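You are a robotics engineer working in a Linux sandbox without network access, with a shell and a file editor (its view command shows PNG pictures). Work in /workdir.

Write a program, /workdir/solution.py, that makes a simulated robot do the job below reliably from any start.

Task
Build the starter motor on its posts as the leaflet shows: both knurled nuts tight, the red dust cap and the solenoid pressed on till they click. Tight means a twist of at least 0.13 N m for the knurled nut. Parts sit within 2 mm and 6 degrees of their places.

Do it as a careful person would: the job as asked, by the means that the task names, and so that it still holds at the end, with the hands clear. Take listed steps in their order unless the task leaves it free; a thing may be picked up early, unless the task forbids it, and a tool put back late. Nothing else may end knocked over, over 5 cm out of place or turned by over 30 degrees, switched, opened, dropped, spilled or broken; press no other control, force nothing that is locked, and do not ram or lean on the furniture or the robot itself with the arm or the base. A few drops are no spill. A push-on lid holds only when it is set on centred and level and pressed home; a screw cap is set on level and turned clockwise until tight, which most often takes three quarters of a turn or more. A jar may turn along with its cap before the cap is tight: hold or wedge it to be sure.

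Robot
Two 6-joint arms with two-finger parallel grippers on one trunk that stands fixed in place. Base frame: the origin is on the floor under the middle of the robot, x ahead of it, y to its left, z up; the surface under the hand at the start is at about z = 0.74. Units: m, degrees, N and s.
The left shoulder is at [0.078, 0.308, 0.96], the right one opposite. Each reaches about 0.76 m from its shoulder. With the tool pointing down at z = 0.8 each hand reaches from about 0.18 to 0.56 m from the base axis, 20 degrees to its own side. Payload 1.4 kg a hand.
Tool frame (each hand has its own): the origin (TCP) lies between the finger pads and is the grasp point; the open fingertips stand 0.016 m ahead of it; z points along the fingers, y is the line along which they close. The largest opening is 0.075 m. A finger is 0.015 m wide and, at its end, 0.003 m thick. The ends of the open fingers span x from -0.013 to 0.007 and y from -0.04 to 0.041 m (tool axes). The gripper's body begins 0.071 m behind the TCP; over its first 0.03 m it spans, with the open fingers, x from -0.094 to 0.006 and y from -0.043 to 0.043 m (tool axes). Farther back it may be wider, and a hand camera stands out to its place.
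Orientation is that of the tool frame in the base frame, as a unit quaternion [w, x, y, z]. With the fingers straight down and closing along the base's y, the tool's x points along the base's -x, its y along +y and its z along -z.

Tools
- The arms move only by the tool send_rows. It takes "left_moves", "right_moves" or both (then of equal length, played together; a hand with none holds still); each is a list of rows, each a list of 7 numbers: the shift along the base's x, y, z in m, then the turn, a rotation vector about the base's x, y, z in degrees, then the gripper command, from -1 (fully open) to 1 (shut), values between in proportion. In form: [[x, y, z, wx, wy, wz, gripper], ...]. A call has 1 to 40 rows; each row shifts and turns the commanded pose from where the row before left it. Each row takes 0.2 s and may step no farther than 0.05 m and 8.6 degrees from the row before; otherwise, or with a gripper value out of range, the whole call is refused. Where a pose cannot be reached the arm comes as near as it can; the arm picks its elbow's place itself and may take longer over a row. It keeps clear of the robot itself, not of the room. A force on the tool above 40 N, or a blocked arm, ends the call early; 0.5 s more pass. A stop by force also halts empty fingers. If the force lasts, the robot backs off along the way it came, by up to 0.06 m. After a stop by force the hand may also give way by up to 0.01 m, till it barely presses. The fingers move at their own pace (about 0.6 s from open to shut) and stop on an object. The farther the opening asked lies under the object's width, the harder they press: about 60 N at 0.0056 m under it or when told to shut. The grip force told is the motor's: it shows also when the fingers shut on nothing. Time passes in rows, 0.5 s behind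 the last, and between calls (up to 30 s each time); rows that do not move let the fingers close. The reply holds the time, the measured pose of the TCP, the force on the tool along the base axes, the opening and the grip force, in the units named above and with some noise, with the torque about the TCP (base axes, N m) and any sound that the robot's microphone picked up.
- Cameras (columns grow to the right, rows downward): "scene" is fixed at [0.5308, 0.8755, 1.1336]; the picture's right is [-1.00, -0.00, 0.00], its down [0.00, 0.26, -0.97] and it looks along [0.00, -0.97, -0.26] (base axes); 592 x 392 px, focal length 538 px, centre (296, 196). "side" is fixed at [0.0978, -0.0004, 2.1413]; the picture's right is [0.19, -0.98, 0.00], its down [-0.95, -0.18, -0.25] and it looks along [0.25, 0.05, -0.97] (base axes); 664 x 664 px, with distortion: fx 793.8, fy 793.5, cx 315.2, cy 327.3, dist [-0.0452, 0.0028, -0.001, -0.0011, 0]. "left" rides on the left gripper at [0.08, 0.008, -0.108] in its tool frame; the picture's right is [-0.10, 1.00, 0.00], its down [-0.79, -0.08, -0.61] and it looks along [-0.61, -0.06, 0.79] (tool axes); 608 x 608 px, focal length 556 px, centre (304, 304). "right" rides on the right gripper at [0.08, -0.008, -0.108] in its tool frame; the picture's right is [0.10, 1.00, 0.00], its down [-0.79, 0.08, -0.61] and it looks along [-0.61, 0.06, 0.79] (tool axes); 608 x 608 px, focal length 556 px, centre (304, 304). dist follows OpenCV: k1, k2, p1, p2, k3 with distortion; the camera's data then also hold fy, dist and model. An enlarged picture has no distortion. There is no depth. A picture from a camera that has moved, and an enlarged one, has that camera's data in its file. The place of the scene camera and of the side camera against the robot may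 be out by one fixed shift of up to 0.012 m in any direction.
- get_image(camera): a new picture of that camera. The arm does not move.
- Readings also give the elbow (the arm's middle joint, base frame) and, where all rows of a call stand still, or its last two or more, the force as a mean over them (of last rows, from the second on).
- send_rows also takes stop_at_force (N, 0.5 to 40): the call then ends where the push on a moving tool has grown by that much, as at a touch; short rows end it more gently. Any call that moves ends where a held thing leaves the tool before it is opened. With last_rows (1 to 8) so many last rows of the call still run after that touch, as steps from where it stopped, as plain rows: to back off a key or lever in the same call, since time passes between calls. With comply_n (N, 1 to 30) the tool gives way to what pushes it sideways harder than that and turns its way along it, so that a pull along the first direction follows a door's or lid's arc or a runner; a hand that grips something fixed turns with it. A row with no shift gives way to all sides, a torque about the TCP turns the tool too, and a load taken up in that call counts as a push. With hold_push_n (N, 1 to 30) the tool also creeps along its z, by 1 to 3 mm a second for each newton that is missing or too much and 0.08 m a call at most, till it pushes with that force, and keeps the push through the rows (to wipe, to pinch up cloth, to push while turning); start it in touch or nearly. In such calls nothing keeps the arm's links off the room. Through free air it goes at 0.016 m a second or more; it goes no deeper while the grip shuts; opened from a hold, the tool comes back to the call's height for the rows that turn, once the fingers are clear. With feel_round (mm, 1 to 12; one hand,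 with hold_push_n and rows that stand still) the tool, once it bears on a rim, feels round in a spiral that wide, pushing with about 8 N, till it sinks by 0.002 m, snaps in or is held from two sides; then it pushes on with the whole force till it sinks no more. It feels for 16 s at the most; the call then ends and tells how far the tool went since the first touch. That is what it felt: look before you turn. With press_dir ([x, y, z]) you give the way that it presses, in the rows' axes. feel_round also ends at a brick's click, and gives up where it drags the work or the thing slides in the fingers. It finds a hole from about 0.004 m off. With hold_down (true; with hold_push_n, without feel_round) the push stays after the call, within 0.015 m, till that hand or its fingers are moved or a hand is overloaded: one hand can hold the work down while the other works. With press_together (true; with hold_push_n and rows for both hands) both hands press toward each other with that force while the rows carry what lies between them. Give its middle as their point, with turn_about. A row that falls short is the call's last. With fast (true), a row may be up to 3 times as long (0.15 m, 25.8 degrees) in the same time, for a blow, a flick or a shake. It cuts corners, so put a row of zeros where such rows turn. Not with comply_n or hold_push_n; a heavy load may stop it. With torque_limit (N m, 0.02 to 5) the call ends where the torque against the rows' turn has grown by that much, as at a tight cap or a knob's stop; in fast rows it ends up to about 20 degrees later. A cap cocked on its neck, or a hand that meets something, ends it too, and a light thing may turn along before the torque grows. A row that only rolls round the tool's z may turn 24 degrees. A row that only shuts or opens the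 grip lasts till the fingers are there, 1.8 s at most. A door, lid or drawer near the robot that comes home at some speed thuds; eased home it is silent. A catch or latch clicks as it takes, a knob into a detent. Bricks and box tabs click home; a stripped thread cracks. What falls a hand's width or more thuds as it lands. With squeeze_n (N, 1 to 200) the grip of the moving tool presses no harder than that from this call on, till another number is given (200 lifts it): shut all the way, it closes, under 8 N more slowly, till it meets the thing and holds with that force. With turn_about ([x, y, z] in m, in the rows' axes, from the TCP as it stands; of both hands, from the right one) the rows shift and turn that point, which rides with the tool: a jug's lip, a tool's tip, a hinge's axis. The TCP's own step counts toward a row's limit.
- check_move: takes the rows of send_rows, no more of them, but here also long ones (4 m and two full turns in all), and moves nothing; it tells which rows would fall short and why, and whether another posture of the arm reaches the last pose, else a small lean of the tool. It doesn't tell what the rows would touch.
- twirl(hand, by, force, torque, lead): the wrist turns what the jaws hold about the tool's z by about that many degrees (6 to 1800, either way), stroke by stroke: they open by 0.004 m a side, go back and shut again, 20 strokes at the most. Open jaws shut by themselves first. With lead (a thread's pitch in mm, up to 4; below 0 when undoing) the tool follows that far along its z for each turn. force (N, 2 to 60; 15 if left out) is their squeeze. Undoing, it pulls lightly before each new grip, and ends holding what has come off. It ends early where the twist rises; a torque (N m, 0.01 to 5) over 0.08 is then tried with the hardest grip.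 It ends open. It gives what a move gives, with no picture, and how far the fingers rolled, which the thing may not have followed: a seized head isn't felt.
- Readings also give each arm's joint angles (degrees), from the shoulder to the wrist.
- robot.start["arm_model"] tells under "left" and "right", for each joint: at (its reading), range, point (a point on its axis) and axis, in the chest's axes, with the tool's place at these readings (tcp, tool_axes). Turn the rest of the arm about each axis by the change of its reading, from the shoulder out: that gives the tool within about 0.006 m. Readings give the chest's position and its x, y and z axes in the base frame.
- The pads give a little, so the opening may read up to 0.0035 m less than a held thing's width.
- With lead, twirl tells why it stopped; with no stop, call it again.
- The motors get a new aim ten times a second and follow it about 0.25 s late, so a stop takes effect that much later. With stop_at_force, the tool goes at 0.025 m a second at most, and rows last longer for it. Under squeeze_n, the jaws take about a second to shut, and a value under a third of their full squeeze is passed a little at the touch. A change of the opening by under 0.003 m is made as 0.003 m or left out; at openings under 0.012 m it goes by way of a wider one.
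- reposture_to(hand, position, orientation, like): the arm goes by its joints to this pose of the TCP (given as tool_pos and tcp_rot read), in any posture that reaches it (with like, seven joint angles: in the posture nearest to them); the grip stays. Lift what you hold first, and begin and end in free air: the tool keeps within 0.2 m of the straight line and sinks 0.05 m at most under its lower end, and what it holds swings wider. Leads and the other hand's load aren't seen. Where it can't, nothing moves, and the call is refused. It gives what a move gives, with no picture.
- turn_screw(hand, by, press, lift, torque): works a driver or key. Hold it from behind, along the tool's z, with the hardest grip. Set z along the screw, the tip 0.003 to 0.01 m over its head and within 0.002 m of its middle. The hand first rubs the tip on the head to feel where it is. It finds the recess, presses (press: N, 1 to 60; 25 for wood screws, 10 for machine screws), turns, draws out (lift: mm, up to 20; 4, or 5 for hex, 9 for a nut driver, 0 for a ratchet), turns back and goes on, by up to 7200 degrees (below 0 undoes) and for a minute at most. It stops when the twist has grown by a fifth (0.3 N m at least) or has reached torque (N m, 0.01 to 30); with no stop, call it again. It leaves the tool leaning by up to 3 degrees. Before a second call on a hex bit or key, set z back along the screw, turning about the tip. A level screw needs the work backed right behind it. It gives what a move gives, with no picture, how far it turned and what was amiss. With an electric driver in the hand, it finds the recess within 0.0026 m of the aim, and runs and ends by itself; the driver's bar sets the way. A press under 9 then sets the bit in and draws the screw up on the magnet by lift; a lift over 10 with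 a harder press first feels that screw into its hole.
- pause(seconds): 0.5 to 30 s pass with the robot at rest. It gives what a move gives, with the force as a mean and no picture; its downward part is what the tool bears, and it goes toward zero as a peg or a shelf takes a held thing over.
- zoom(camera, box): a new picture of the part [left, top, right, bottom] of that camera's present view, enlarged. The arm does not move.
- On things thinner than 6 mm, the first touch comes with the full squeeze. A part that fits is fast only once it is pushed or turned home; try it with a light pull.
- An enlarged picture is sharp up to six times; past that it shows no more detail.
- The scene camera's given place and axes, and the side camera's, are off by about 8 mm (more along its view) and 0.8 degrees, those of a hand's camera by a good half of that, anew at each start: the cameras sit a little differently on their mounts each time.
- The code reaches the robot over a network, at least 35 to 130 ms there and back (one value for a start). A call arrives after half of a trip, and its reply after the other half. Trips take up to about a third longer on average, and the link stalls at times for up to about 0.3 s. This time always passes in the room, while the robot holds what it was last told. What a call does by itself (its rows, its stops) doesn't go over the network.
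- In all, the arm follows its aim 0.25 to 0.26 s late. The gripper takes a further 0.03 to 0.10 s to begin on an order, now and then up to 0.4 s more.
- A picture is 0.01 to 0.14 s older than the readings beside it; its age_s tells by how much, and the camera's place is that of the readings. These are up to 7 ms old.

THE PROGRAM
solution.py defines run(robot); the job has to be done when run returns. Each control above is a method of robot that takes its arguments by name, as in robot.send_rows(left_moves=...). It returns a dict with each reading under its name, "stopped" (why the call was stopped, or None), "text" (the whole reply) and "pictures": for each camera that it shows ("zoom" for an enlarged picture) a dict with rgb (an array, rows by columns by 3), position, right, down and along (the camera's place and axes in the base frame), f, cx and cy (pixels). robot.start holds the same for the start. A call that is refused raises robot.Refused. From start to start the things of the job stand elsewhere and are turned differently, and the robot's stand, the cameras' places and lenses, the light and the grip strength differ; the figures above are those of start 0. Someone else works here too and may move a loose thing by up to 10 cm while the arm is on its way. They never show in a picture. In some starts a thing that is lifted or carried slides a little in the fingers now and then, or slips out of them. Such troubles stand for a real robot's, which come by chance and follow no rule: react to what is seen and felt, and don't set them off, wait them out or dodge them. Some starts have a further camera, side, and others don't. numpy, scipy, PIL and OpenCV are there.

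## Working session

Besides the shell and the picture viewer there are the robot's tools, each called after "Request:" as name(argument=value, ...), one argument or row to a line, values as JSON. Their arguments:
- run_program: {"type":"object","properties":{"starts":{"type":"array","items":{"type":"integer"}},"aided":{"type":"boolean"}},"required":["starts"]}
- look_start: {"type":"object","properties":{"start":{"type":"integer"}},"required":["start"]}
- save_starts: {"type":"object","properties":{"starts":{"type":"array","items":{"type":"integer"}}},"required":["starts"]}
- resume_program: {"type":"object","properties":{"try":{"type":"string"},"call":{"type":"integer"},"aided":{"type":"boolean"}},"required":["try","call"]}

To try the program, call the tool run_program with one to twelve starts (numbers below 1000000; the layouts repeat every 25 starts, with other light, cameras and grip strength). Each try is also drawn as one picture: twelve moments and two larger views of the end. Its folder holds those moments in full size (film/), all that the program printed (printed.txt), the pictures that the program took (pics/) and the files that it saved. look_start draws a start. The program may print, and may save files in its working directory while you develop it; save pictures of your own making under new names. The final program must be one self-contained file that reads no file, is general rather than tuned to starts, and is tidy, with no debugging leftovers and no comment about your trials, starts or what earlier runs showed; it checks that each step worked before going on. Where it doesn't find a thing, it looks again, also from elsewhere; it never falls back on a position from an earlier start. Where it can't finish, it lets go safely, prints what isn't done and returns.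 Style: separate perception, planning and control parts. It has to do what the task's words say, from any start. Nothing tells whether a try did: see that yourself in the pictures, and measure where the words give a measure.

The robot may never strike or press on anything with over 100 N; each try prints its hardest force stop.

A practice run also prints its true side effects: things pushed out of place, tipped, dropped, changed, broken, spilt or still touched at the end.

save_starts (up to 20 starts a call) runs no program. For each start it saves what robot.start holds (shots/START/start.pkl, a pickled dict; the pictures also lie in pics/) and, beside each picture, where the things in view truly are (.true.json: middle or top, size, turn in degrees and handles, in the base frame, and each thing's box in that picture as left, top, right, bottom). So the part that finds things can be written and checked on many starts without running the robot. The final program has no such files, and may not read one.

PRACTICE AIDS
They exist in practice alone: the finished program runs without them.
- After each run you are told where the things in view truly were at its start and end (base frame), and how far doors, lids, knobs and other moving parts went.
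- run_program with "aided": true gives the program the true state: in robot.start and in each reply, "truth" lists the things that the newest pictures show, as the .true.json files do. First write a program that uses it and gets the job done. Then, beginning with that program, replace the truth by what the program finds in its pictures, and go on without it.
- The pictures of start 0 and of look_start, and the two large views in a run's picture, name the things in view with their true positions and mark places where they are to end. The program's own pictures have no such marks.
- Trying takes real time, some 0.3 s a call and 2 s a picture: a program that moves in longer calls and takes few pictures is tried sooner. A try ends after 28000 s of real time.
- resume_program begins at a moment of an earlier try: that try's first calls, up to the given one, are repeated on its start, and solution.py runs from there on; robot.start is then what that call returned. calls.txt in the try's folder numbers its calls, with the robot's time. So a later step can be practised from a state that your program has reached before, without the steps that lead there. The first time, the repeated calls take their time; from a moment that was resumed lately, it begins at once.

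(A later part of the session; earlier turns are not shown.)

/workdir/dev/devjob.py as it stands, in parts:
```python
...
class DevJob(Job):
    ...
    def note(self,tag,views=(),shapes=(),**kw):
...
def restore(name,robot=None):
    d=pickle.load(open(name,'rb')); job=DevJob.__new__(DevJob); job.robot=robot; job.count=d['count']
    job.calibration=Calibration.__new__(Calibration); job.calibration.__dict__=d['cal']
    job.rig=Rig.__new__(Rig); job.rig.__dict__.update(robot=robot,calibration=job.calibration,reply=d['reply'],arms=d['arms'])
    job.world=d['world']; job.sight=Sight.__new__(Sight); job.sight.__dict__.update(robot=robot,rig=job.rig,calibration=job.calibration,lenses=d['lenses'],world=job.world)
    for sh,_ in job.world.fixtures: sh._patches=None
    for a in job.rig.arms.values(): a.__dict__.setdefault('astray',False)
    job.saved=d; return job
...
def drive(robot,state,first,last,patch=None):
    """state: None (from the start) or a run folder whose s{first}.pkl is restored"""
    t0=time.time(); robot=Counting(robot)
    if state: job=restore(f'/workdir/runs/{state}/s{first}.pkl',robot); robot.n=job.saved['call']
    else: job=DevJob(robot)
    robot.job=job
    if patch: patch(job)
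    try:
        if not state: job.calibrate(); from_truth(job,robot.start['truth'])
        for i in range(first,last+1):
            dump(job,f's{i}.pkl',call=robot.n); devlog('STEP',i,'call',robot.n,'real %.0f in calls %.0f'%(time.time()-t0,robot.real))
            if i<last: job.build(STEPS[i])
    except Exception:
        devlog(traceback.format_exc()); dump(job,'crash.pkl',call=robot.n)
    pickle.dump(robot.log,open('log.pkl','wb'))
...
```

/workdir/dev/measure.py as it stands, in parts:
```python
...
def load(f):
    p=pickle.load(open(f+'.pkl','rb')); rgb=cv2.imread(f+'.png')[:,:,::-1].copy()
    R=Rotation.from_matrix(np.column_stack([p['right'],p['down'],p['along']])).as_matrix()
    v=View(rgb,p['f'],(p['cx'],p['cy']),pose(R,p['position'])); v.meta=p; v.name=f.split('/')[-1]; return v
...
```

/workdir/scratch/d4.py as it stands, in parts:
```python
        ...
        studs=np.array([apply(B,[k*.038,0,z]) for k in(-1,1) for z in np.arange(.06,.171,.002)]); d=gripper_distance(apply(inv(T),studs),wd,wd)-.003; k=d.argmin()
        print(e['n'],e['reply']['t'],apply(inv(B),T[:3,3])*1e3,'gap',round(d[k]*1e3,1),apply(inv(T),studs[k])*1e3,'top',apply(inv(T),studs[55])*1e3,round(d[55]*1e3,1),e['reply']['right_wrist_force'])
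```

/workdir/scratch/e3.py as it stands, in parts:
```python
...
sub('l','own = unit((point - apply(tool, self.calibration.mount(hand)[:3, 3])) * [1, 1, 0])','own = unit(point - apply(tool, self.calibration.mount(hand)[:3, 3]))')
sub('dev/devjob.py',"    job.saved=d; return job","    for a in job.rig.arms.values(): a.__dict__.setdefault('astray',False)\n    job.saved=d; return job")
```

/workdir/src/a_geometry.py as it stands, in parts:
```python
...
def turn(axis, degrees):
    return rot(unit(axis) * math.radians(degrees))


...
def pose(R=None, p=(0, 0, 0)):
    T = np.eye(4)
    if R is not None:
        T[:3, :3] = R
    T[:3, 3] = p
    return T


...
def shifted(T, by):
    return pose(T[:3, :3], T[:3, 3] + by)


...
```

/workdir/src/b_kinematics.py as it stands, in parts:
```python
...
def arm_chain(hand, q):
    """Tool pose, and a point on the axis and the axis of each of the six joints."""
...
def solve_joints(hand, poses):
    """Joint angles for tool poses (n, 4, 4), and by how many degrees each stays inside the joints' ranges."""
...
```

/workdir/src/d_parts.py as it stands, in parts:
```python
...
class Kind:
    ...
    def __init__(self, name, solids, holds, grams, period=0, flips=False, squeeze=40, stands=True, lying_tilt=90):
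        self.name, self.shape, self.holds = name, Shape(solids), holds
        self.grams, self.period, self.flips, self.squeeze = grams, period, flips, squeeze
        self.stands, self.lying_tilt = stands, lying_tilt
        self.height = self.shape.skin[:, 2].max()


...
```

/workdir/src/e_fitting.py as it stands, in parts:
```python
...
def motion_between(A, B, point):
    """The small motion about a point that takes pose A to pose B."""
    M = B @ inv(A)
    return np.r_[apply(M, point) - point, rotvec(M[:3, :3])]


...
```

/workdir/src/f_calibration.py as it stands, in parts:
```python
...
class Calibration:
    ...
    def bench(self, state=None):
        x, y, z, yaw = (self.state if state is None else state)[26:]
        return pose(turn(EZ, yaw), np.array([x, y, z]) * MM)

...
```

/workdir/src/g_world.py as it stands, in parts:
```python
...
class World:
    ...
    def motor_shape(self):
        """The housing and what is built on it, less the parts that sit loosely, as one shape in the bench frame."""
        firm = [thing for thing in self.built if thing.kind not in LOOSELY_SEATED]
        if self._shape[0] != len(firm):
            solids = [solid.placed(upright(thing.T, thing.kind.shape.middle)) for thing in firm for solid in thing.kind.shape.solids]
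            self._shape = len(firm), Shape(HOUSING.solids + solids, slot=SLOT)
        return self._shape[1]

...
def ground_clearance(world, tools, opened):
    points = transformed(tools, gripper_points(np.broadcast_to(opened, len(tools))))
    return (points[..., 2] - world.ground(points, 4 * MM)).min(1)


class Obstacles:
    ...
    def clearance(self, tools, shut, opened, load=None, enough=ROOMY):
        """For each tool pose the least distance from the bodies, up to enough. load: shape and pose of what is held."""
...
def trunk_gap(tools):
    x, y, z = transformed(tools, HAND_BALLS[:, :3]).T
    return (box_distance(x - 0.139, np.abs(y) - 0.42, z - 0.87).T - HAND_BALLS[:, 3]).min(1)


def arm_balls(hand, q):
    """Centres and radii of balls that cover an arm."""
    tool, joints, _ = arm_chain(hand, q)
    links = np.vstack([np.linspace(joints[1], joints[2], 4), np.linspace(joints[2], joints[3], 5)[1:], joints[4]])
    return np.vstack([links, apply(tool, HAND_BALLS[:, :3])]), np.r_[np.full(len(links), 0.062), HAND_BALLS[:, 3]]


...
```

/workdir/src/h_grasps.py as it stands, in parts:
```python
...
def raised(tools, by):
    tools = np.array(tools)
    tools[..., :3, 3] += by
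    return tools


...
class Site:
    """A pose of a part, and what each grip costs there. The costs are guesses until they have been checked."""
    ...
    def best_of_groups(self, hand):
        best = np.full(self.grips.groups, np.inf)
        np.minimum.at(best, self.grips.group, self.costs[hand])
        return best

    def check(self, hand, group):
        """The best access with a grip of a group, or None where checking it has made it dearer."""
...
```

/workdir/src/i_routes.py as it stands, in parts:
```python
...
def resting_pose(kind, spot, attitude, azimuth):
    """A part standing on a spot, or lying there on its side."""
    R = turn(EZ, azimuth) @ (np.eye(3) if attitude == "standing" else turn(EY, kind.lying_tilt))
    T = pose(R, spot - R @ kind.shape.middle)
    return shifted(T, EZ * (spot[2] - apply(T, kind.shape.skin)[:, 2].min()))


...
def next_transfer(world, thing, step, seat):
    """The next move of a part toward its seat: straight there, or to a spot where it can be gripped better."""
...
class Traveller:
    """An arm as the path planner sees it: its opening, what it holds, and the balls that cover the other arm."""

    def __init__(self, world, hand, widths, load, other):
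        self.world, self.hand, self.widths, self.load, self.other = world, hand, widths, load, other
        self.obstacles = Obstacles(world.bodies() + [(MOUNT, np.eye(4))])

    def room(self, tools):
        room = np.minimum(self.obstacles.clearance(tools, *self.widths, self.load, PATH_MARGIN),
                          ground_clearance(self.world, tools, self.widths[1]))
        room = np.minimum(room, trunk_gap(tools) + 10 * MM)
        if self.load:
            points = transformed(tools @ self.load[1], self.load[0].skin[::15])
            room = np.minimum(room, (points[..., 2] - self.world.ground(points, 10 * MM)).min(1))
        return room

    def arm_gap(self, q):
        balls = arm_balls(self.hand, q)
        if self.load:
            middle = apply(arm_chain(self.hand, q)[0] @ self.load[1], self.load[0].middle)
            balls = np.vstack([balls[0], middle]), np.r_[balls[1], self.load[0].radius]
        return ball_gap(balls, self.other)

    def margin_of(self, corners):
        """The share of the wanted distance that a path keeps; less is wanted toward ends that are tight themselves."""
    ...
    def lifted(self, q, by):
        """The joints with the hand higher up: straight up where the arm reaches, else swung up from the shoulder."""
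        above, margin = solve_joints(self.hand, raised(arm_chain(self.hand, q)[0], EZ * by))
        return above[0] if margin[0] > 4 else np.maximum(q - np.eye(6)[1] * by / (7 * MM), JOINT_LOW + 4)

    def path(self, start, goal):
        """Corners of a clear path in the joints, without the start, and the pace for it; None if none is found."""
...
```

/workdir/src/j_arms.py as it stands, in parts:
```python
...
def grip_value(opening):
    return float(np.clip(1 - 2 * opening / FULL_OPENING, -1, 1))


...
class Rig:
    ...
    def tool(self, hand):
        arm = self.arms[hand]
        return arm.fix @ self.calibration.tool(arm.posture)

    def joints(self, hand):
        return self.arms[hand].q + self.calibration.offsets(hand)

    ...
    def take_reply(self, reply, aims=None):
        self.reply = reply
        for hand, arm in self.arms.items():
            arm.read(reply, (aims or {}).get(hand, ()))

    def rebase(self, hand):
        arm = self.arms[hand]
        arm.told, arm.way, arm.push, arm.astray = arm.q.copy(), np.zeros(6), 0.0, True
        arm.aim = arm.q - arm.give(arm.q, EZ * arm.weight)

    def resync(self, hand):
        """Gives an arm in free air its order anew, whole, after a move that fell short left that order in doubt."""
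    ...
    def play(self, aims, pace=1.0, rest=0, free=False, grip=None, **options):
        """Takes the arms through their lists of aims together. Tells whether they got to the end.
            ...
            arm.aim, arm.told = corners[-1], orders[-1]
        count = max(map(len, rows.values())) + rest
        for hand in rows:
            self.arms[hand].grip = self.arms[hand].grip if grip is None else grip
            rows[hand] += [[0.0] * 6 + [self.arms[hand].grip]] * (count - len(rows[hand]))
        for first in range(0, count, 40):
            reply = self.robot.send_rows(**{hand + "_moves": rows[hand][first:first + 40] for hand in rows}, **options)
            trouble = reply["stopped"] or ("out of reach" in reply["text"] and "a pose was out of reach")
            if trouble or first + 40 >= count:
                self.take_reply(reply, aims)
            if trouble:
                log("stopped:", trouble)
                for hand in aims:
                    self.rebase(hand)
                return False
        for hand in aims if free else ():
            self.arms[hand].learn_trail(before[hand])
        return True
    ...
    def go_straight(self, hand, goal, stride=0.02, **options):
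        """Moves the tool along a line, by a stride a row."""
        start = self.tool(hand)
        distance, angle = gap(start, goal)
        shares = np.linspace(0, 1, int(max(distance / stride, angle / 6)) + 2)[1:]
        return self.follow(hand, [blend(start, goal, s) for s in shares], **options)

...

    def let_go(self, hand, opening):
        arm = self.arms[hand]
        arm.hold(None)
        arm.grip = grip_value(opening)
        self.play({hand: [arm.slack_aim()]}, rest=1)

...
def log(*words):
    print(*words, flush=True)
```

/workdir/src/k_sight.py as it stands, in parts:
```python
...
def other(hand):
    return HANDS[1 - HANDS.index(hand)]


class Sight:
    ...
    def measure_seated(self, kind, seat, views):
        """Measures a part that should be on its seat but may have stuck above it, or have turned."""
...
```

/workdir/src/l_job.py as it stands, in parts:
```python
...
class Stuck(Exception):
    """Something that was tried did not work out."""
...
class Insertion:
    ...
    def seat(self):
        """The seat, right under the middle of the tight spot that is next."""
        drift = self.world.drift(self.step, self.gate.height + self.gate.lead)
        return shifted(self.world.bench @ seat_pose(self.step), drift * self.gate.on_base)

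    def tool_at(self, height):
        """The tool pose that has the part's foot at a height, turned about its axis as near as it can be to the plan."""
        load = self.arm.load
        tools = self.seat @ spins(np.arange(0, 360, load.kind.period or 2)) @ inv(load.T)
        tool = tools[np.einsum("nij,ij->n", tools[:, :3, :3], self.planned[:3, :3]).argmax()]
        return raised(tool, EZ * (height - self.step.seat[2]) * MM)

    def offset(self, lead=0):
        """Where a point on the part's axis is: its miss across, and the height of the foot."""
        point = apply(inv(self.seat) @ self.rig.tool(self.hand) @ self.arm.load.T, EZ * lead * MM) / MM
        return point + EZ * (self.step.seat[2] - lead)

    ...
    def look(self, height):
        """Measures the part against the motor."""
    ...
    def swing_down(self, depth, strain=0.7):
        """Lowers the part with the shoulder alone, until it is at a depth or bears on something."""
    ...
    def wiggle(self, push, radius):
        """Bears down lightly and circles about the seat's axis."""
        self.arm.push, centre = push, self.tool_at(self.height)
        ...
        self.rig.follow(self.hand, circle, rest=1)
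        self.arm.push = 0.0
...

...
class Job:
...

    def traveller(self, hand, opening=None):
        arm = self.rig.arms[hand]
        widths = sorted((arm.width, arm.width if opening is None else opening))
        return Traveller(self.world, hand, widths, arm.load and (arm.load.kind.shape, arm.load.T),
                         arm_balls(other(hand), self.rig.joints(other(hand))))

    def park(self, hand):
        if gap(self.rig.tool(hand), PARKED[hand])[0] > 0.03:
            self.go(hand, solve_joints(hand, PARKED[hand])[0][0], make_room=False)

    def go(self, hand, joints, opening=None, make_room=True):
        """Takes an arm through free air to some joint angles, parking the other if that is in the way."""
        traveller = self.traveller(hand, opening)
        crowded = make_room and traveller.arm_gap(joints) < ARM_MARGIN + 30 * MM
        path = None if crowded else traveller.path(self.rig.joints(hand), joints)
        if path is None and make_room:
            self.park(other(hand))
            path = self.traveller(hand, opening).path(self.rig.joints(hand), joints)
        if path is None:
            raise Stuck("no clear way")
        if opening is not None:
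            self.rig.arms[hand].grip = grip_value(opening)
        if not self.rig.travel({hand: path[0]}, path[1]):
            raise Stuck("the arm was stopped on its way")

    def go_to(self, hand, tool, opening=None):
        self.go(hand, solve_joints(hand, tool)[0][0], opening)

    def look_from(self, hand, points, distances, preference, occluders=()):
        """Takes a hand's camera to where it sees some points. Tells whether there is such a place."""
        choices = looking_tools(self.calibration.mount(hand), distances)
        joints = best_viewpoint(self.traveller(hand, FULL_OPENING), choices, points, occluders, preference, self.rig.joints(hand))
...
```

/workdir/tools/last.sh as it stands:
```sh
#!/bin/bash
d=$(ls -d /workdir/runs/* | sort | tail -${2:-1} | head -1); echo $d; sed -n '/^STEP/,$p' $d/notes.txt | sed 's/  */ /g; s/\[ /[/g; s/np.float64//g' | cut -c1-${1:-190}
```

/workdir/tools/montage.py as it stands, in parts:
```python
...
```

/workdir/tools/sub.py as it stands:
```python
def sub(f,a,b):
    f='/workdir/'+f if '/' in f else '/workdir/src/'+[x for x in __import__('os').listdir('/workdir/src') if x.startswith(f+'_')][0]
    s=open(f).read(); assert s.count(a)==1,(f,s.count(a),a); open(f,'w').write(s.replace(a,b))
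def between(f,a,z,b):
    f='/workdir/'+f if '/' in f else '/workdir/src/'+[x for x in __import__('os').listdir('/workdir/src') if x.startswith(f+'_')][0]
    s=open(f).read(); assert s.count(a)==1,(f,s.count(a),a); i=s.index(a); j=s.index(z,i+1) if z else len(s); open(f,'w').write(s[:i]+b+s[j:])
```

```bash
cd /workdir
python - <<'E'
import sys; sys.path.insert(0,'tools')
from sub import *
sub('dev/devjob.py',"    if patch: patch(job)\n","    if patch: patch(job)\n    if state:\n        job.rig.take_reply(robot.start)\n        for h in HANDS: job.rig.resync(h)\n")
sub('j',"""            if trouble or first + 40 >= count:
""","""            if reply.get("sound"):
                log("sound", reply["sound"])
            if trouble or first + 40 >= count:
""")
E
cat > dev/exp1.py <<'E'
from devjob import *
def extra(r): return ' | '.join(l for l in r['text'].split('\n') if not l.startswith(('left_','right_','t:','chest')))[:400]
class Press(Insertion):
    def goes_in(self,depth,attempt):
        self.swing_down(depth)
        if self.height>self.gate.height-1.2: self.wiggle(2,2)
        return self.height<self.gate.height-1.2 or attempt>=1
    def lower(self,depth):
        rig,arm=self.rig,self.arm
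        if self.height>depth+9: rig.go_straight(self.hand,self.tool_at(depth+6),0.005,rest=1)
        self.swing_down(depth)
        self.look(self.height+5)
        for f in (3,6,9,12,15,18,21,24,27,30):
            arm.push=f; rig.play({self.hand:[arm.aim]},pace=0.2,rest=1)
            self.job.note('press',f=f,foot=self.offset(),strain=arm.strain,F=rig.reply[self.hand+'_wrist_force'],w=arm.width,t=extra(rig.reply))
            if 'click' in rig.reply['text']: break
        self.look(self.height+5)
        arm.push=0; rig.play({self.hand:[arm.aim]},pace=0.3,rest=1)
        self.look(self.height+5)
class Nut(Insertion):
    def goes_in(self,depth,attempt):
        self.swing_down(depth)
        return True
    def lower(self,depth):
        rig,arm,job=self.rig,self.arm,self.job
        self.look(170); job.note('nut on',foot=self.offset())
        for k in range(3):
            r=job.robot.twirl(hand=self.hand,by=720,force=15,torque=0.2,lead=1.0); rig.take_reply(r); rig.rebase(self.hand)
            job.note('twirl',foot=self.offset(),w=arm.width,t=extra(r)); arm.grip=grip_value(arm.width)
            views=self.views(168); fit=self.sight.measure_seated(NUT,shifted(self.seat,EZ*(self.height-159-3)*MM),views)
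            job.note('nut',views,[(NUT.shape,fit.seen_at),(self.world.motor_shape(),[self.world.bench]*2)],fit=fit,moved=motion_between(self.seat,fit.T,self.seat[:3,3]))
def insert(self,transfer,step):
    {PLANET:PlanetInsertion,CAP:Press,SOLENOID:Press,NUT:Nut}.get(step.kind,Insertion)(self,transfer,step).run()
DevJob.insert=insert
STEPS[13],STEPS[14]=STEPS[14]._replace(tilts=(0,0)),STEPS[13]
def patch(job):
    for t in job.world.loose:
        if t.kind is BRUSH_PLATE: t.T=t.T@pose(turn(EZ,45))
        if t.kind is CAP: t.T=pose(None,(.282,.037,.7395))
        if t.kind is SOLENOID: t.T=resting_pose(SOLENOID,np.array([.627,-.192,.7395]),'lying',157)
E
cat > solution.py <<'E'
import sys
sys.path.insert(0,'/workdir/dev')
from exp1 import *
def run(robot):
    drive(robot,'027_start12',8,14,patch)
E
```

```text
(no output)
```

Request:
resume_program(
  try="027_start12",
  call=356,
  aided=true,
)

```text
start 12: the program ran to its end; ended at 501 s after 3 calls; force stops 0; side effects: none; picture: runs/029_start12/film.png
truly, at the start (base frame, m): pinion drive middle [0.624, 0.023, 0.761], turned -26.0 degrees; shift fork middle [0.6, 0.102, 0.76], turned 170.0 degrees; ring gear middle [0.332, 0.312, 0.762], turned 48.0 degrees; planet carrier middle [0.458, -0.085, 0.785], turned -14.0 degrees; planet gear middle [0.65, -0.07, 0.744], turned -172.0 degrees; planet gear middle [0.577, 0.041, 0.756], turned 63.0 degrees; planet gear middle [0.276, -0.086, 0.744], turned 23.0 degrees; gear cover plate middle [0.637, 0.171, 0.746], turned -16.0 degrees; starter armature middle [0.29, 0.138, 0.791], turned 11.0 degrees; field frame middle [0.552, 0.268, 0.792], turned -90.0 degrees; brush plate middle [0.395, 0.151, 0.759], turned -155.0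 degrees; end bracket middle [0.438, 0.314, 0.764], turned -174.0 degrees; solenoid plunger middle [0.304, -0.274, 0.762], turned -178.0 degrees; return spring middle [0.563, -0.14, 0.763], turned -96.0 degrees; knurled nut middle [0.508, -0.102, 0.758], turned -40.0 degrees; knurled nut middle [0.276, -0.179, 0.746], turned 28.0 degrees
truly, at the end (base frame, m): shift fork middle [0.426, 0.027, 0.807], turned -90.0 degrees; ring gear middle [0.426, 0.055, 0.817], turned -166.0 degrees; planet carrier middle [0.426, 0.055, 0.79], turned 28.0 degrees; planet gear middle [0.44, 0.055, 0.819], turned 68.0 degrees; planet gear middle [0.419, 0.044, 0.819], turned 97.0 degrees; gear cover plate middle [0.426, 0.056, 0.83], turned -104.0 degrees; starter armature middle [0.29, 0.138, 0.791], turned 11.0 degrees; field frame middle [0.552, 0.268, 0.792], turned -90.0 degrees; brush plate middle [0.395, 0.151, 0.759], turned -155.0 degrees; end bracket middle [0.438, 0.314, 0.764], turned -174.0 degrees; solenoid plunger middle [0.304, -0.274, 0.762], turned -178.0 degrees; return spring middle [0.563, -0.14, 0.763], turned -96.0 degrees; knurled nut middle [0.508, -0.102, 0.758], turned -40.0 degrees; knurled nut middle [0.276, -0.179, 0.746], turned 28.0 degrees; dust cap middle [0.286, 0.037, 0.746], turned 22.0 degrees; starter solenoid coil middle [0.631, -0.192, 0.761], turned 67.0 degrees
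```

```bash
cd /workdir; tools/last.sh 260
```

```text
/workdir/runs/029_start12
STEP 8 call 358 real 1 in calls 1
== armature left cost 0.7 tilt 10 lift 0.0 direct t 489.9
Traceback (most recent call last):
 File "/workdir/dev/devjob.py", line 78, in drive
 if i<last: job.build(STEPS[i])
 ~~~~~~~~~^^^^^^^^^^
 File "/workdir/src/l_job.py", line 385, in build
 self.pick(transfer)
 ~~~~~~~~~^^^^^^^^^^
 File "/workdir/src/l_job.py", line 291, in pick
 self.go_to(hand, raised(thing.T @ grip, take.way), take.opening)
 ~~~~~~~~~~^^^^^^^^^^^^^^^^^^^^^^^^^^^^^^^^^^^^^^^^^^^^^^^^^^^^^^
 File "/workdir/src/l_job.py", line 233, in go_to
 self.go(hand, solve_joints(hand, tool)[0][0], opening)
 ~~~~~~~^^^^^^^^^^^^^^^^^^^^^^^^^^^^^^^^^^^^^^^^^^^^^^^
 File "/workdir/src/l_job.py", line 226, in go
 raise Stuck("no clear way")
l_job.Stuck: no clear way
```

```bash
cd /workdir; cat > scratch/d7.py <<'E'
import sys,os; sys.path.insert(0,'/workdir/dev'); os.chdir('/workdir/scratch')
from devjob import *
job=restore('/workdir/runs/029_start12/crash.pkl'); w=job.world
step=STEPS[8]; th=[t for t in w.loose if t.kind is step.kind][0]
tr=next_transfer(w,th,step,w.seat(step)); h=tr.hand
goal=raised(th.T@tr.source.grips.tools[tr.take.index],tr.take.way); q1=solve_joints(h,goal)[0][0]; q0=job.rig.joints(h)
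print(h,q0,q1,tr.take,goal[:3,3], job.rig.tool(h)[:3,3], job.rig.joints(other(h)))
T=job.traveller(h,tr.take.opening)
for name,q in(('start',q0),('goal',q1)):
    for up in (0,.04,.08,.13,.19):
        qq=T.lifted(q,up) if up else q; tool=arm_chain(h,qq)[0][None]
        print(name,up,qq,'room',T.room(tool)/MM,'obst',T.obstacles.clearance(tool,*T.widths,None,.03)/MM,'trunk',trunk_gap(tool)/MM,'arm',T.arm_gap(qq)/MM)
for c in ([q0,q1],[q0,T.lifted(q1,.08),q1],[q0,T.lifted(q0,.08),T.lifted(q1,.08),q1]): print(T.margin_of(np.array(c)))
E
python scratch/d7.py
```

```text
left [ 20.56  25.94 106.19  24.47  43.58 -56.98] [ 35.1   12.27 126.62  31.12  90.19   1.09] Access(cost=np.float64(0.582479057195995), index=np.int64(5781), lift=np.float64(0.0), opening=np.float64(0.0604), way=array([0.  , 0.  , 0.04]), carry=array([0.  , 0.  , 0.03])) [0.29 0.14 0.83] [0.42 0.06 0.87] [-25.86   0.61  88.53  81.29  87.12 -15.6 ]
start 0 [ 20.56  25.94 106.19  24.47  43.58 -56.98] room [-3.93] obst [-3.93] trunk [198.25] arm 374.8902572289907
start 0.04 [ 20.56  22.38 101.46  32.77  43.58 -56.98] room [-2.64] obst [-2.64] trunk [208.64] arm 370.605882034407
start 0.08 [ 20.56  20.    95.32  41.29  43.58 -56.98] room [15.1] obst [15.1] trunk [224.5] arm 362.1863249920791
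start 0.13 [ 20.56  18.83  85.46  52.31  43.58 -56.98] room [22.] obst [30.] trunk [245.] arm 356.2963811663609
start 0.19 [ 20.56  20.51  69.43  66.67  43.58 -56.98] room [22.] obst [30.] trunk [275.14] arm 354.8021102389605
goal 0 [ 35.1   12.27 126.62  31.12  90.19   1.09] room [-0.52] obst [-0.52] trunk [58.34] arm 332.3264338590063
goal 0.04 [ 35.1    7.59 121.74  40.68  90.19   1.09] room [13.67] obst [13.67] trunk [89.52] arm 329.7562761327413
goal 0.08 [ 35.1    4.39 115.58  50.04  90.19   1.09] room [22.] obst [30.] trunk [101.15] arm 330.7589712820239
goal 0.13 [ 35.1    2.4  106.12  61.48  90.19   1.09] room [22.] obst [30.] trunk [117.42] arm 329.64464003299594
goal 0.19 [35.1   2.87 91.95 75.18 90.19  1.09] room [22.] obst [30.] trunk [153.23] arm 330.87072924138954
-0.38048022257508884
-0.3186787565276593
0.0034074058389185506
```

```bash
cd /workdir; python - <<'E'
import sys; sys.path.insert(0,'tools')
from sub import *
between('l','    def traveller(self, hand, opening=None):','    def park(','''    def traveller(self, hand, opening=None):
        arm = self.rig.arms[hand]
        return Traveller(self.world, hand, arm.width if opening is None else opening, arm.load and (arm.load.kind.shape, arm.load.T),
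                         arm_balls(other(hand), self.rig.joints(other(hand))))

    def set_opening(self, hand, opening):
        """Opens or shuts an empty hand, after lifting it to where there is room for that."""
        rig = self.rig
        if abs(rig.arms[hand].width - opening) > 2 * MM:
            traveller, here = self.traveller(hand), rig.joints(hand)
            widths = sorted((rig.arms[hand].width, opening))
            for joints in [here] + [traveller.lifted(here, up) for up in (0.03, 0.06, 0.1, 0.15)]:
                if traveller.obstacles.clearance(arm_chain(hand, joints)[0][None], *widths)[0] > 7 * MM:
                    break
            if joints is not here:
                self.go(hand, joints)
            rig.set_opening(hand, opening)

''')
between('l','''        traveller = self.traveller(hand, opening)
        crowded''','        if not self.rig.travel','''        if opening is not None:
            self.set_opening(hand, opening)
        traveller = self.traveller(hand)
        crowded = make_room and traveller.arm_gap(joints) < ARM_MARGIN + 30 * MM
        path = None if crowded else traveller.path(self.rig.joints(hand), joints)
        if path is None and make_room:
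            self.park(other(hand))
            path = self.traveller(hand).path(self.rig.joints(hand), joints)
        if path is None:
            raise Stuck("no clear way")
''')
sub('i','def __init__(self, world, hand, widths, load, other):\n        self.world, self.hand, self.widths, self.load, self.other = world, hand, widths, load, other','def __init__(self, world, hand, width, load, other):\n        self.world, self.hand, self.width, self.load, self.other = world, hand, width, load, other')
sub('i','''self.obstacles.clearance(tools, *self.widths, self.load, PATH_MARGIN),
                          ground_clearance(self.world, tools, self.widths[1]))''','''self.obstacles.clearance(tools, self.width, self.width, self.load, PATH_MARGIN),
                          ground_clearance(self.world, tools, self.width))''')
sub('j','''    def let_go(self, hand, opening):''','''    def set_opening(self, hand, opening):
        self.arms[hand].grip = grip_value(opening)
        self.play({hand: [self.arms[hand].aim]})

    def let_go(self, hand, opening):''')
E
sed -i 's/T.obstacles.clearance(tool,\*T.widths,/T.obstacles.clearance(tool,T.width,T.width,/' scratch/d7.py
```

```text
(no output)
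```

Request:
resume_program(
  try="027_start12",
  call=356,
  aided=true,
)

```text
start 12: the program ran to its end; ended at 667 s after 145 calls; force stops 0; side effects: none; picture: runs/030_start12/film.png
truly, at the start (base frame, m): pinion drive middle [0.624, 0.023, 0.761], turned -26.0 degrees; shift fork middle [0.6, 0.102, 0.76], turned 170.0 degrees; ring gear middle [0.332, 0.312, 0.762], turned 48.0 degrees; planet carrier middle [0.458, -0.085, 0.785], turned -14.0 degrees; planet gear middle [0.65, -0.07, 0.744], turned -172.0 degrees; planet gear middle [0.577, 0.041, 0.756], turned 63.0 degrees; planet gear middle [0.276, -0.086, 0.744], turned 23.0 degrees; gear cover plate middle [0.637, 0.171, 0.746], turned -16.0 degrees; starter armature middle [0.29, 0.138, 0.791], turned 11.0 degrees; field frame middle [0.552, 0.268, 0.792], turned -90.0 degrees; brush plate middle [0.395, 0.151, 0.759], turned -155.0 degrees; end bracket middle [0.438, 0.314, 0.764], turned -174.0 degrees; solenoid plunger middle [0.304, -0.274, 0.762], turned -178.0 degrees; return spring middle [0.563, -0.14, 0.763], turned -96.0 degrees; knurled nut middle [0.508, -0.102, 0.758], turned -40.0 degrees; knurled nut middle [0.276, -0.179, 0.746], turned 28.0 degrees
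truly, at the end (base frame, m): shift fork middle [0.426, 0.027, 0.807], turned -90.0 degrees; ring gear middle [0.426, 0.055, 0.817], turned -166.0 degrees; gear cover plate middle [0.426, 0.055, 0.83], turned -104.0 degrees; starter armature middle [0.426, 0.055, 0.866], turned 30.0 degrees; field frame middle [0.427, 0.055, 0.856], turned -121.0 degrees; brush plate middle [0.426, 0.055, 0.899], turned -180.0 degrees; end bracket middle [0.427, 0.055, 0.91], turned 90.0 degrees; solenoid plunger middle [0.304, -0.274, 0.762], turned -178.0 degrees; return spring middle [0.563, -0.14, 0.763], turned -96.0 degrees; knurled nut middle [0.508, -0.102, 0.758], turned -40.0 degrees; knurled nut middle [0.276, -0.179, 0.746], turned 28.0 degrees; dust cap middle [0.286, 0.037, 0.746], turned 22.0 degrees; starter solenoid coil middle [0.631, -0.192, 0.761], turned 67.0 degrees; starter nose housing middle [0.427, 0.031, 0.839], turned -90.0 degrees; blue work board middle [0.452, 0.04, 0.774], turned -90.0 degrees; starter motor leaflet middle [0.794, 0.031, 0.873], turned -93.0 degrees
```

```bash
cd /workdir; tools/last.sh 300 | grep -v " miss miss\| settled"
```

```text
/workdir/runs/030_start12
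STEP 8 call 358 real 1 in calls 1
== armature left cost 0.7 tilt 10 lift 0.0 direct t 489.9
202 506.7 locate score [0.69] n [390] moved [-4.84 1.09 -0.31 -0.19 -0.37 0.06]
203 512.5 at grip miss [-0.24 -0. -0.57 -0.23 0.31 -0.45]
204 514.9 shut width 0.0419 miss [0. 0.39 -0.27 -0.11 0.22 -0.44]
205 516.7 lifted miss [-0.03 0.04 2. 0.1 0.13 -0.09] grams 555
206 517.6 out grams 520
207 526.9 above grams 547
208 532.4 load score [0.71 0.79] n [375 182] anchors [0.77 0.71] moved [-0.88 -0.24 -0.78 -0.07 0.84 0.1 ] sd [0.22 0.32 0.18 0.24 0.24 2.41]
211 538.0 load score [0.69 0.77] n [373 189] anchors [0.77 0.7 ] moved [0.03 -0.07 0. -0.03 -0.01 0. ] sd [0.21 0.3 0.17 0.23 0.23 1.21]
213 539.5 swing foot [-1.06 2.25 83.91] strain [-0.09 0.48 -0.27 0.04 -0.18 -0.07]
214 540.5 swing foot [-0.44 1.92 84.06] strain [-0.04 0.8 -0.29 0.18 -0.2 -0.09]
215 545.2 wiggle foot [-1.36 0.56 79.17] strain [-0.16 -0.63 -0.06 0.05 -0.24 -0.1 ]
216 546.8 down foot [-0.16 -0.92 66.58] strain [-0.02 0.18 0.75 -0.9 0.16 -0.13]
217 547.8 swing foot [-1.23 -0.13 61.46] strain [0.03 0.16 0.46 -0.57 0.25 -0.13]
218 550.3 after score [0.68 0.75] n [346 242] moved [-0.95 0.02 -0.42 0.13 0.65 1.31]
STEP 9 call 392 real 114 in calls 106
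== field frame left cost 0.7 tilt 20 lift 0.0 direct t 550.3
219 557.3 locate score [0.85] n [477] moved [-2.99 -2.07 -0.99 -0.04 0.36 1.48]
220 562.0 at grip miss [0.85 -0.24 0.51 -0.29 -0.32 -0.1 ]
221 563.7 shut width 0.0596 miss [0.69 0.01 0.5 -0.21 -0.29 -0.07]
222 564.6 lifted miss [2.27 0.1 5.08 0.03 -0.85 -0. ] grams 532
223 565.8 out grams 449
224 568.8 above grams 459
225 573.5 base score [0.57 0.71] n [85 330] at [-0.77 -0.13 61.88 -0.77 0.17 1.48]
226 573.5 load score [0.79 0.8 ] n [452 217] anchors [0.81 0.88] moved [0. -0.1 1. -0.03 -0.2 0.09] sd [0.17 0.24 0.24 0.15 0.12 2.25]
229 576.3 base score [0.58 0.7 ] n [90 309] at [-0.63 -0.15 62.14 -0.62 0.06 1.62]
230 576.3 load score [0.81 0.82] n [452 228] anchors [0.77 0.87] moved [-0.07 -0.02 0.01 -0. -0.01 0.07] sd [0.17 0.21 0.23 0.14 0.12 1.13]
232 577.9 swing foot [-0.13 0.34 169.83] strain [-0.05 0.51 -0.29 0.17 -0.01 0.02]
233 578.9 swing foot [-1.05 0.83 163.35] strain [-0.08 0.27 -0.89 0.57 -0.02 0.04]
234 581.1 base score [0.52 0.6 ] n [47 73] at [-0.68 -0.18 62.17 -0.73 0.45 1.59]
235 581.1 load score [0.78 0.78] n [436 230] anchors [0.82 0.76] moved [0.16 -0.13 -0.13 0.02 -0.01 0.03] sd [0.14 0.18 0.18 0.14 0.12 1.13]
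238 583.8 base score [0.44 0.58] n [46 69] at [-0.68 -0.19 62.18 -0.66 0.34 1.6 ]
239 583.8 load score [0.77 0.79] n [437 229] anchors [0.82 0.75] moved [-0.07 0.04 0.1 -0.02 0. 0.02] sd [0.14 0.18 0.18 0.14 0.12 1.14]
241 585.2 swing foot [-0.79 -0.39 111.11] strain [-0.02 0.39 -0.51 0.4 0.16 -0.02]
242 586.2 swing foot [-0.68 -0.4 110.48] strain [-0.01 0.62 -0.69 0.6 0.16 -0.02]
243 587.2 swing foot [-2.77 1.31 105.23] strain [-0.12 -0.09 -0.41 0.08 0.1 -0.03]
244 588.7 base score [0.91 0.36] n [107 10] at [-0.68 -0.08 62.32 0.1 0.48 1.56]
245 588.7 load score [0.79 0.72] n [411 201] anchors [0.82 0.73] moved [-0.16 0.05 0.1 -0.03 0.11 0.03] sd [0.14 0.17 0.16 0.14 0.12 1.14]
248 591.3 base score [0.92 0.5 ] n [139 20] at [-0.68 -0.07 62.36 0.15 0.61 1.55]
249 591.3 load score [0.8 0.75] n [391 193] anchors [0.8 0.72] moved [-0.05 0.11 0.15 -0. -0.02 -0.02] sd [0.14 0.17 0.16 0.14 0.12 1.14]
251 593.0 swing foot [-1.04 0.99 70.54] strain [0. -0.24 -0.4 0.3 -0.02 0.08]
252 594.1 down foot [-0.28 0.14 63.17] strain [-0.06 -0.5 0.9 -0.92 -0.02 0. ]
253 596.7 after score [0.83 0.82] n [364 329] moved [-0.16 -0.19 -0.15 -0.16 0.08 -1.04]
STEP 10 call 438 real 207 in calls 194
== brush plate left cost 2.0 tilt 40 lift 0.0 direct t 596.7
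254 602.2 locate score [0.61] n [501] moved [-5.05 0.32 -0.66 -0.79 -0.05 1.06]
255 606.0 at grip miss [0.17 0.33 0.55 0.31 0.09 0.17]
256 607.8 shut width 0.0462 miss [-1.18 1.06 -0.18 0.5 0.43 0.17]
257 608.7 lifted miss [0.57 -0.52 0.84 -0.03 -0.05 -0.03] grams 28
258 609.7 out grams 2
259 612.1 above grams 13
260 616.0 base score [0.76 0.84] n [228 185] at [-0.56 -0.07 62.71 -0.12 0.14 1.55]
261 616.0 load score [0.58 0.49] n [503 406] anchors [0.82 0.84] moved [-0. 0.23 -0.12 0.76 -0.7 -0.23] sd [0.17 0.22 0.16 0.27 0.22 0.3 ]
264 617.9 base score [0.77 0.8 ] n [171 153] at [-0.55 -0.06 62.84 -0.15 0.12 1.56]
265 617.9 load score [0.58 0.49] n [502 403] anchors [0.85 0.83] moved [0.04 -0.02 -0.02 0.21 0.09 0.05] sd [0.16 0.19 0.15 0.26 0.22 0.3 ]
267 619.5 swing foot [-0.32 0.52 168.68] strain [-0.18 0.2 -0.43 0.3 0.01 0. ]
268 620.4 swing foot [-0.17 0.9 166.38] strain [-0.16 0.09 -0.45 0.29 -0.01 0.01]
269 621.8 base score [0.75 0.71] n [101 66] at [-0.51 -0.04 62.85 -0.13 0.1 1.56]
270 621.8 load score [0.55 0.52] n [469 390] anchors [0.79 0.81] moved [0.13 -0.06 -0.24 -0.18 -0.37 -0.04] sd [0.15 0.18 0.14 0.27 0.23 0.29]
273 626.4 base score [0.76 0.63] n [112 59] at [-0.48 -0.04 62.84 -0.12 0.11 1.59]
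274 626.4 load score [0.56 0.54] n [488 400] anchors [0.76 0.81] moved [0.06 -0.09 -0.05 -0.05 -0.01 -0.02] sd [0.14 0.18 0.14 0.26 0.22 0.29]
276 627.8 swing foot [-0.43 0.41 147.97] strain [0.04 0.27 -0.04 -0.12 0.04 -0.03]
277 628.8 swing foot [-0.52 0.84 144.62] strain [-0.01 0.01 -0.03 -0.13 0.05 -0.04]
278 629.8 down foot [-0.15 -0.96 141.72] strain [0.09 -0.24 0.98 -1.02 0.17 -0.03]
279 630.8 swing foot [0.08 -0.68 138.7 ] strain [-0. 0.13 0.47 -0.34 0.08 -0.07]
280 633.0 after score [0.75 0.7 ] n [389 379] moved [0.18 -0.42 -0.51 -0.06 0.28 -0.32]
STEP 11 call 474 real 272 in calls 255
== end bracket left cost 1.3 tilt 20 lift 0.0 direct t 633.0
281 641.2 locate score [0.79] n [626] moved [-3.48 0.07 -1.17 0.17 0.34 0.7 ]
282 645.8 at grip miss [0.03 -0.13 0.56 0.19 -0.76 -0.06]
283 647.6 shut width 0.0191 miss [-0.22 -0.04 0.53 0.14 -0.62 -0. ]
284 648.6 lifted miss [1.09 0.05 2.43 0.01 -0.02 -0.01] grams 130
285 649.8 out grams 91
286 653.2 above grams 69
287 656.2 load score [0.75 0.75] n [582 571] anchors [0.81 0.64] moved [-0.21 0.53 0.07 2.08 0.85 4.33] sd [0.14 0.19 0.17 0.21 0.15 0.23]
290 660.5 load score [0.75 0.75] n [583 586] anchors [0.84 0.61] moved [0.05 -0.13 -0.16 -0.02 -0.01 0.03] sd [0.13 0.19 0.16 0.21 0.15 0.25]
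292 662.1 swing foot [0.47 1.02 158.01] strain [0.12 0.33 -0.41 0.34 -0.04 0. ]
293 663.0 swing foot [0.14 1.07 154.93] strain [0.09 0.02 -0.41 0.34 -0.04 0.04]
294 664.4 down foot [0.2 0.51 145.84] strain [0.04 -0.17 0.48 -0.51 -0.07 0.03]
295 666.5 after score [0.76 0.76] n [587 581] moved [-0.01 0.24 -0.26 -0.13 0.04 0.13]
STEP 12 call 501 real 335 in calls 313
Traceback (most recent call last):
 File "/workdir/dev/devjob.py", line 78, in drive
 if i<last: job.build(STEPS[i])
 ~~~~~~~~~^^^^^^^^^^
 File "/workdir/src/l_job.py", line 392, in build
 raise Stuck("no way to grip")
l_job.Stuck: no way to grip
```

```bash
cd /workdir; cat > scratch/d8.py <<'E'
import sys,os; sys.path.insert(0,'/workdir/dev'); os.chdir('/workdir/scratch')
from devjob import *
job=restore('/workdir/runs/%s/crash.pkl'%sys.argv[1]); w=job.world
step=STEPS[int(sys.argv[2])]
for th in [t for t in w.loose if t.kind is step.kind]:
    print(th.T.round(3), w.board, w.bench[:3,3])
    for name,site in(('here',Site(w,th,th.T)),('there',Site(w,th,w.seat(step),step))):
        for h in HANDS:
            c=site.best_of_groups(h); n=np.isfinite(c).sum(); ok=[]
            for g in np.argsort(c)[:n]:
                while np.isfinite(site.best_of_groups(h)[g]):
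                    a=site.check(h,g)
                    if a: ok.append((int(site.grips.tilt[a.index]),round(site.grips.contact[a.index]/MM,1),round(float(a.cost),1))); break
            print(name,h,n,len(ok),ok[:12])
E
python scratch/d8.py 030_start12 12
```

```text
[[1.   0.   0.   0.28]
 [0.   1.   0.   0.04]
 [0.   0.   1.   0.74]
 [0.   0.   0.   1.  ]] [0.44 0.04] [0.42 0.06 0.75]
here left 0 0 []
here right 0 0 []
there left 226 67 [(40, np.float64(9.2), 0.3), (40, np.float64(8.5), 0.4), (40, np.float64(7.8), 0.4), (40, np.float64(7.0), 0.5), (50, np.float64(9.0), 0.4), (30, np.float64(6.5), 1.1), (50, np.float64(8.2), 0.4), (30, np.float64(7.2), 0.4), (50, np.float64(7.5), 0.4), (30, np.float64(8.0), 0.4), (50, np.float64(6.8), 0.5), (30, np.float64(8.8), 0.4)]
there right 180 54 [(50, np.float64(9.0), 0.4), (50, np.float64(8.2), 0.4), (50, np.float64(7.5), 0.4), (50, np.float64(6.8), 0.5), (40, np.float64(7.0), 0.5), (40, np.float64(7.8), 0.4), (40, np.float64(8.5), 0.4), (40, np.float64(9.2), 0.3), (60, np.float64(9.2), 0.4), (60, np.float64(8.5), 0.4), (60, np.float64(7.8), 0.4), (60, np.float64(7.0), 0.5)]
```

```bash
cd /workdir; cat >> dev/exp1.py <<'E'
    job.world.board=np.array([.448,.040])
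E
sed -i "s/drive(robot,'027_start12',8,14,patch)/drive(robot,'030_start12',12,14,patch)/" solution.py; sed -i 's/^        if t.kind is BRUSH_PLATE.*$/        pass/' dev/exp1.py; grep -c . runs/030_start12/calls.txt; tail -2 runs/030_start12/calls.txt
```

```text
501
500 666.6 s get_image
501 666.7 s zoom
```

Request:
resume_program(
  try="030_start12",
  call=501,
  aided=true,
)

```text
start 12: the program ran to its end; ended at 889 s after 126 calls; force stops 0; side effects: none; picture: runs/031_start12/film.png
truly, at the start (base frame, m): pinion drive middle [0.624, 0.023, 0.761], turned -26.0 degrees; shift fork middle [0.6, 0.102, 0.76], turned 170.0 degrees; ring gear middle [0.332, 0.312, 0.762], turned 48.0 degrees; planet carrier middle [0.458, -0.085, 0.785], turned -14.0 degrees; planet gear middle [0.65, -0.07, 0.744], turned -172.0 degrees; planet gear middle [0.577, 0.041, 0.756], turned 63.0 degrees; planet gear middle [0.276, -0.086, 0.744], turned 23.0 degrees; gear cover plate middle [0.637, 0.171, 0.746], turned -16.0 degrees; starter armature middle [0.29, 0.138, 0.791], turned 11.0 degrees; field frame middle [0.552, 0.268, 0.792], turned -90.0 degrees; brush plate middle [0.395, 0.151, 0.759], turned -155.0 degrees; end bracket middle [0.438, 0.314, 0.764], turned -174.0 degrees; solenoid plunger middle [0.304, -0.274, 0.762], turned -178.0 degrees; return spring middle [0.563, -0.14, 0.763], turned -96.0 degrees; knurled nut middle [0.508, -0.102, 0.758], turned -40.0 degrees; knurled nut middle [0.276, -0.179, 0.746], turned 28.0 degrees
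truly, at the end (base frame, m): shift fork middle [0.426, 0.027, 0.807], turned -90.0 degrees; ring gear middle [0.427, 0.055, 0.817], turned -166.0 degrees; gear cover plate middle [0.427, 0.055, 0.83], turned -105.0 degrees; starter armature middle [0.427, 0.055, 0.866], turned 30.0 degrees; field frame middle [0.427, 0.055, 0.856], turned -121.0 degrees; brush plate middle [0.428, 0.055, 0.899], turned -180.0 degrees; end bracket middle [0.426, 0.055, 0.916], turned 90.0 degrees; solenoid plunger middle [0.304, -0.274, 0.762], turned -178.0 degrees; return spring middle [0.563, -0.14, 0.763], turned -96.0 degrees; knurled nut middle [0.508, -0.102, 0.758], turned -40.0 degrees; knurled nut middle [0.389, 0.055, 0.923], turned 65.0 degrees; dust cap middle [0.423, 0.058, 0.93], turned -73.0 degrees; starter solenoid coil middle [0.631, -0.193, 0.761], turned 68.0 degrees; starter nose housing middle [0.427, 0.031, 0.839], turned -90.0 degrees; blue work board middle [0.452, 0.04, 0.774], turned -90.0 degrees; starter motor leaflet middle [0.794, 0.031, 0.873], turned -93.0 degrees
```

```bash
cd /workdir; tools/last.sh 420 | grep -v " miss miss\| settled"
```

```text
/workdir/runs/031_start12
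STEP 12 call 503 real 1 in calls 1
== dust cap left cost 3.1 tilt -10 lift 0.0 direct t 668.5
296 677.8 locate score [0.89] n [195] moved [-1.71 1.94 -0.08 0.15 -0.08 -0.15]
297 681.3 at grip miss [-0.22 0.01 0.63 -0.1 0.14 0.14]
298 683.6 shut width 0.0251 miss [-0.13 -0.54 0.42 -0.09 0.23 0.24]
299 684.6 lifted miss [-0.95 1.2 -1.55 -0.18 0.1 -0.08] grams 34
300 685.6 out grams 37
301 692.7 above grams 46
302 697.6 load score [0.86 0.74] n [173 155] anchors [0.61 0.4 ] moved [-0.19 -0.49 1.66 0.89 -0.34 -0.09] sd [0.27 0.33 0.7 0.7 0.58 2.43]
305 703.9 load score [0.78 0.7 ] n [173 160] anchors [0.61 0.4 ] moved [-0.08 -0.36 0.2 -1.64 0.4 -0. ] sd [0.23 0.3 0.59 0.74 0.53 1.23]
308 710.5 load score [0.71 0.55] n [173 160] anchors [0.61 0.32] moved [-0.07 -0.34 0.11 -1.74 0.43 -0.05] sd [0.24 0.3 0.6 0.71 0.59 1.23]
311 721.3 wiggle foot [-0.48 -1.57 173.64] strain [0.05 -0.14 0.06 -0.01 0.63 0.19]
312 722.3 load score [0.53 0.39] n [175 164] anchors [0.63 0.35] moved [-0.42 -1.66 1.3 -4.63 1.38 0.04] sd [0.29 0.38 0.7 1.03 0.8 2.48]
315 728.8 load score [0.55 0.42] n [180 161] anchors [0.66 0.4 ] moved [-0.13 -0.49 0.3 -2.4 0.68 -0.06] sd [0.26 0.35 0.58 0.87 0.59 1.24]
318 735.2 load score [0.53 0.32] n [185 161] anchors [0.64 0.34] moved [-0.03 -0.17 -0.15 -2.27 0.82 -0.09] sd [0.27 0.37 0.56 0.84 0.61 1.24]
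321 742.2 swing foot [-0.51 -1.72 173.29] strain [-0.73 0.91 0.31 -0.06 4.69 0.24]
322 747.0 wiggle foot [-1.55 -4.36 173.56] strain [-0.06 -0.2 0.18 -0.07 1.31 -0.1 ]
323 749.2 swing foot [-1.84 -4.46 173.18] strain [-0.14 0.65 -0.07 -0.01 1.41 -0.3 ]
324 750.1 swing foot [-1.68 -4.68 173.08] strain [-0.13 0.77 0.52 -0.44 1.45 -0.08]
325 750.1 load score [0.47 0.37] n [189 158] anchors [0.66 0.37] moved [-0.25 -0.77 0.36 -2.79 0.77 -0.05] sd [0.26 0.39 0.55 0.93 0.6 1.24]
326 751.9 press f 3 foot [-2.22 -3.8 173.25] strain [-0.14 0.85 0.24 -0.19 1.5 -0.08] F [0.1, -2.1, 12.8] w 0.0251 t left joints allow a turn about the tool's z of: [80.0, -10.0]
327 753.1 press f 6 foot [-2.41 -3.65 168.7 ] strain [-0.1 0.31 0.1 -0.03 1.48 -0.1 ] F [-2.6, -0.6, 12.7] w 0.0251 t left joints allow a turn about the tool's z of: [80.0, -10.0]
328 754.2 press f 9 foot [-2.45 -3.57 167.86] strain [-0.1 0.28 -0.04 0.1 1.47 -0.07] F [-3.3, -0.2, 17.0] w 0.0251 t left joints allow a turn about the tool's z of: [90.0, -10.0]
329 755.4 press f 12 foot [-2.59 -3.6 167.06] strain [-0.06 0.2 -0.08 0.15 1.49 0.04] F [-4.4, 1.1, 19.4] w 0.0251 t left joints allow a turn about the tool's z of: [100.0, -10.0]
330 756.5 press f 15 foot [-3.2 -3.2 165.93] strain [-0.05 -0.09 0.13 -0.17 1.48 0.11] F [-4.2, 1.1, 21.8] w 0.0251 t left joints allow a turn about the tool's z of: [230.0, -10.0]
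331 757.7 press f 18 foot [-4.71 -2.33 162.78] strain [-0.07 -0.67 0.39 -0.64 1.39 0.51] F [-2.1, -0.7, 26.4] w 0.0251 t left joints allow a turn about the tool's z of: [230.0, -10.0]
332 758.9 press f 21 foot [-5.44 -1.48 158.74] strain [-0.05 -0.64 -0.56 0.08 1.32 0.51] F [-4.9, 0.7, 27.2] w 0.0251 t left joints allow a turn about the tool's z of: [230.0, -10.0]
333 760.0 press f 24 foot [-5.34 -1.53 157.85] strain [-0.05 -0.54 -0.91 0.44 1.3 0.52] F [-5.7, 1.6, 28.9] w 0.0251 t left joints allow a turn about the tool's z of: [230.0, -10.0]
334 761.2 press f 27 foot [-5.34 -1.18 157.17] strain [-0.1 -0.91 -0.45 0. 1.21 0.5 ] F [-6.9, 3.1, 31.7] w 0.0251 t left joints allow a turn about the tool's z of: [230.0, -10.0]
335 762.4 press f 30 foot [-5.33 -0.95 156.76] strain [-0.08 -0.9 -0.56 0.08 1.19 0.44] F [-3.8, 0.9, 36.5] w 0.0251 t left joints allow a turn about the tool's z of: [230.0, -10.0]
336 762.4 load score [0.47 0.38] n [135 110] anchors [0.38 0.32] moved [-0.31 -0.98 -0.22 0.45 -0.22 -0.02] sd [0.38 0.62 0.67 1.38 0.8 1.25]
337 765.2 load score [0.4 0.36] n [190 168] anchors [0.64 0.34] moved [0.06 0.49 -0.62 1.52 -0.52 -0.05] sd [0.27 0.39 0.58 0.85 0.62 1.23]
338 768.0 after score [0.27 0.28] n [200 245] moved [-1.84 0.96 3.57 -1.96 0.44 0.23]
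STEP 13 call 586 real 753 in calls 746
== knurled nut left cost 2.4 tilt -0 lift 0.0 direct t 768.0
339 789.8 locate score [0.69] n [115] moved [-7.18 0.85 0.16 -0.17 0.1 0.1 ]
340 797.0 at grip miss [0.16 -0.69 -0.09 0.29 -0.77 0.55]
341 799.0 shut width 0.0159 miss [0.48 -1.82 0.29 0.04 -0.81 0.39]
342 799.9 lifted miss [0.96 -3.07 9.44 -0.77 -0.26 -0. ] grams 5
343 801.1 out grams -23
344 807.8 above grams 69
345 812.3 load score [0.55 0.63] n [81 87] anchors [0.64 0.36] moved [0.19 0.2 -0.09 -0.95 1.02 0.04] sd [0.71 0.67 1.13 1.16 1.16 2.5 ]
348 816.2 load score [0.6 0.59] n [81 86] anchors [0.65 0.34] moved [-0.01 -0. -0.05 -0.14 0.15 0.01] sd [0.47 0.46 0.72 0.89 0.86 1.25]
350 817.7 swing foot [0.15 -0.63 166.51] strain [-0.04 -0.01 -0.46 0.23 0.07 -0.07]
351 817.7 load score [0.63 0.64] n [80 86] anchors [0.67 0.33] moved [-0.04 -0.01 0.03 -0.13 0.06 0.01] sd [0.46 0.45 0.73 0.88 0.86 1.25]
352 817.7 nut on foot [0.36 -1.04 167.42]
353 855.1 twirl foot [-5.32 -0.27 162.82] w 0.017 t fingers rolled: 184.0 | strokes: 7 | stopped: the arm has no room for the strokes
354 855.1 nut score [0.55 0.19] n [101 17] moved [-0.46 0.31 7.37 -0.06 -1.15 -0.01]
355 883.5 twirl foot [-17.01 -1.41 153.62] w 0.0 t fingers rolled: 2.0 | strokes: 2 | stopped: the grip shut on nothing
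356 883.5 nut score [0.35 0.42] n [80 46] moved [0.06 0.69 -8.72 -0.02 0.35 -0.02]
357 886.1 twirl foot [-16.93 -1.41 153.62] w 0.0 t fingers rolled: 0.0 | strokes: 0 | stopped: the jaws are shut, and hold nothing
358 886.1 nut score [0.4 0.42] n [81 45] moved [-0.01 0.69 -8.64 -0.05 0.38 -0.02]
359 888.7 after score [0.68 0.57] n [114 67] moved [-0.05 0.68 7.06 0.22 -1.5 -1.02]
STEP 14 call 627 real 1115 in calls 1098
```

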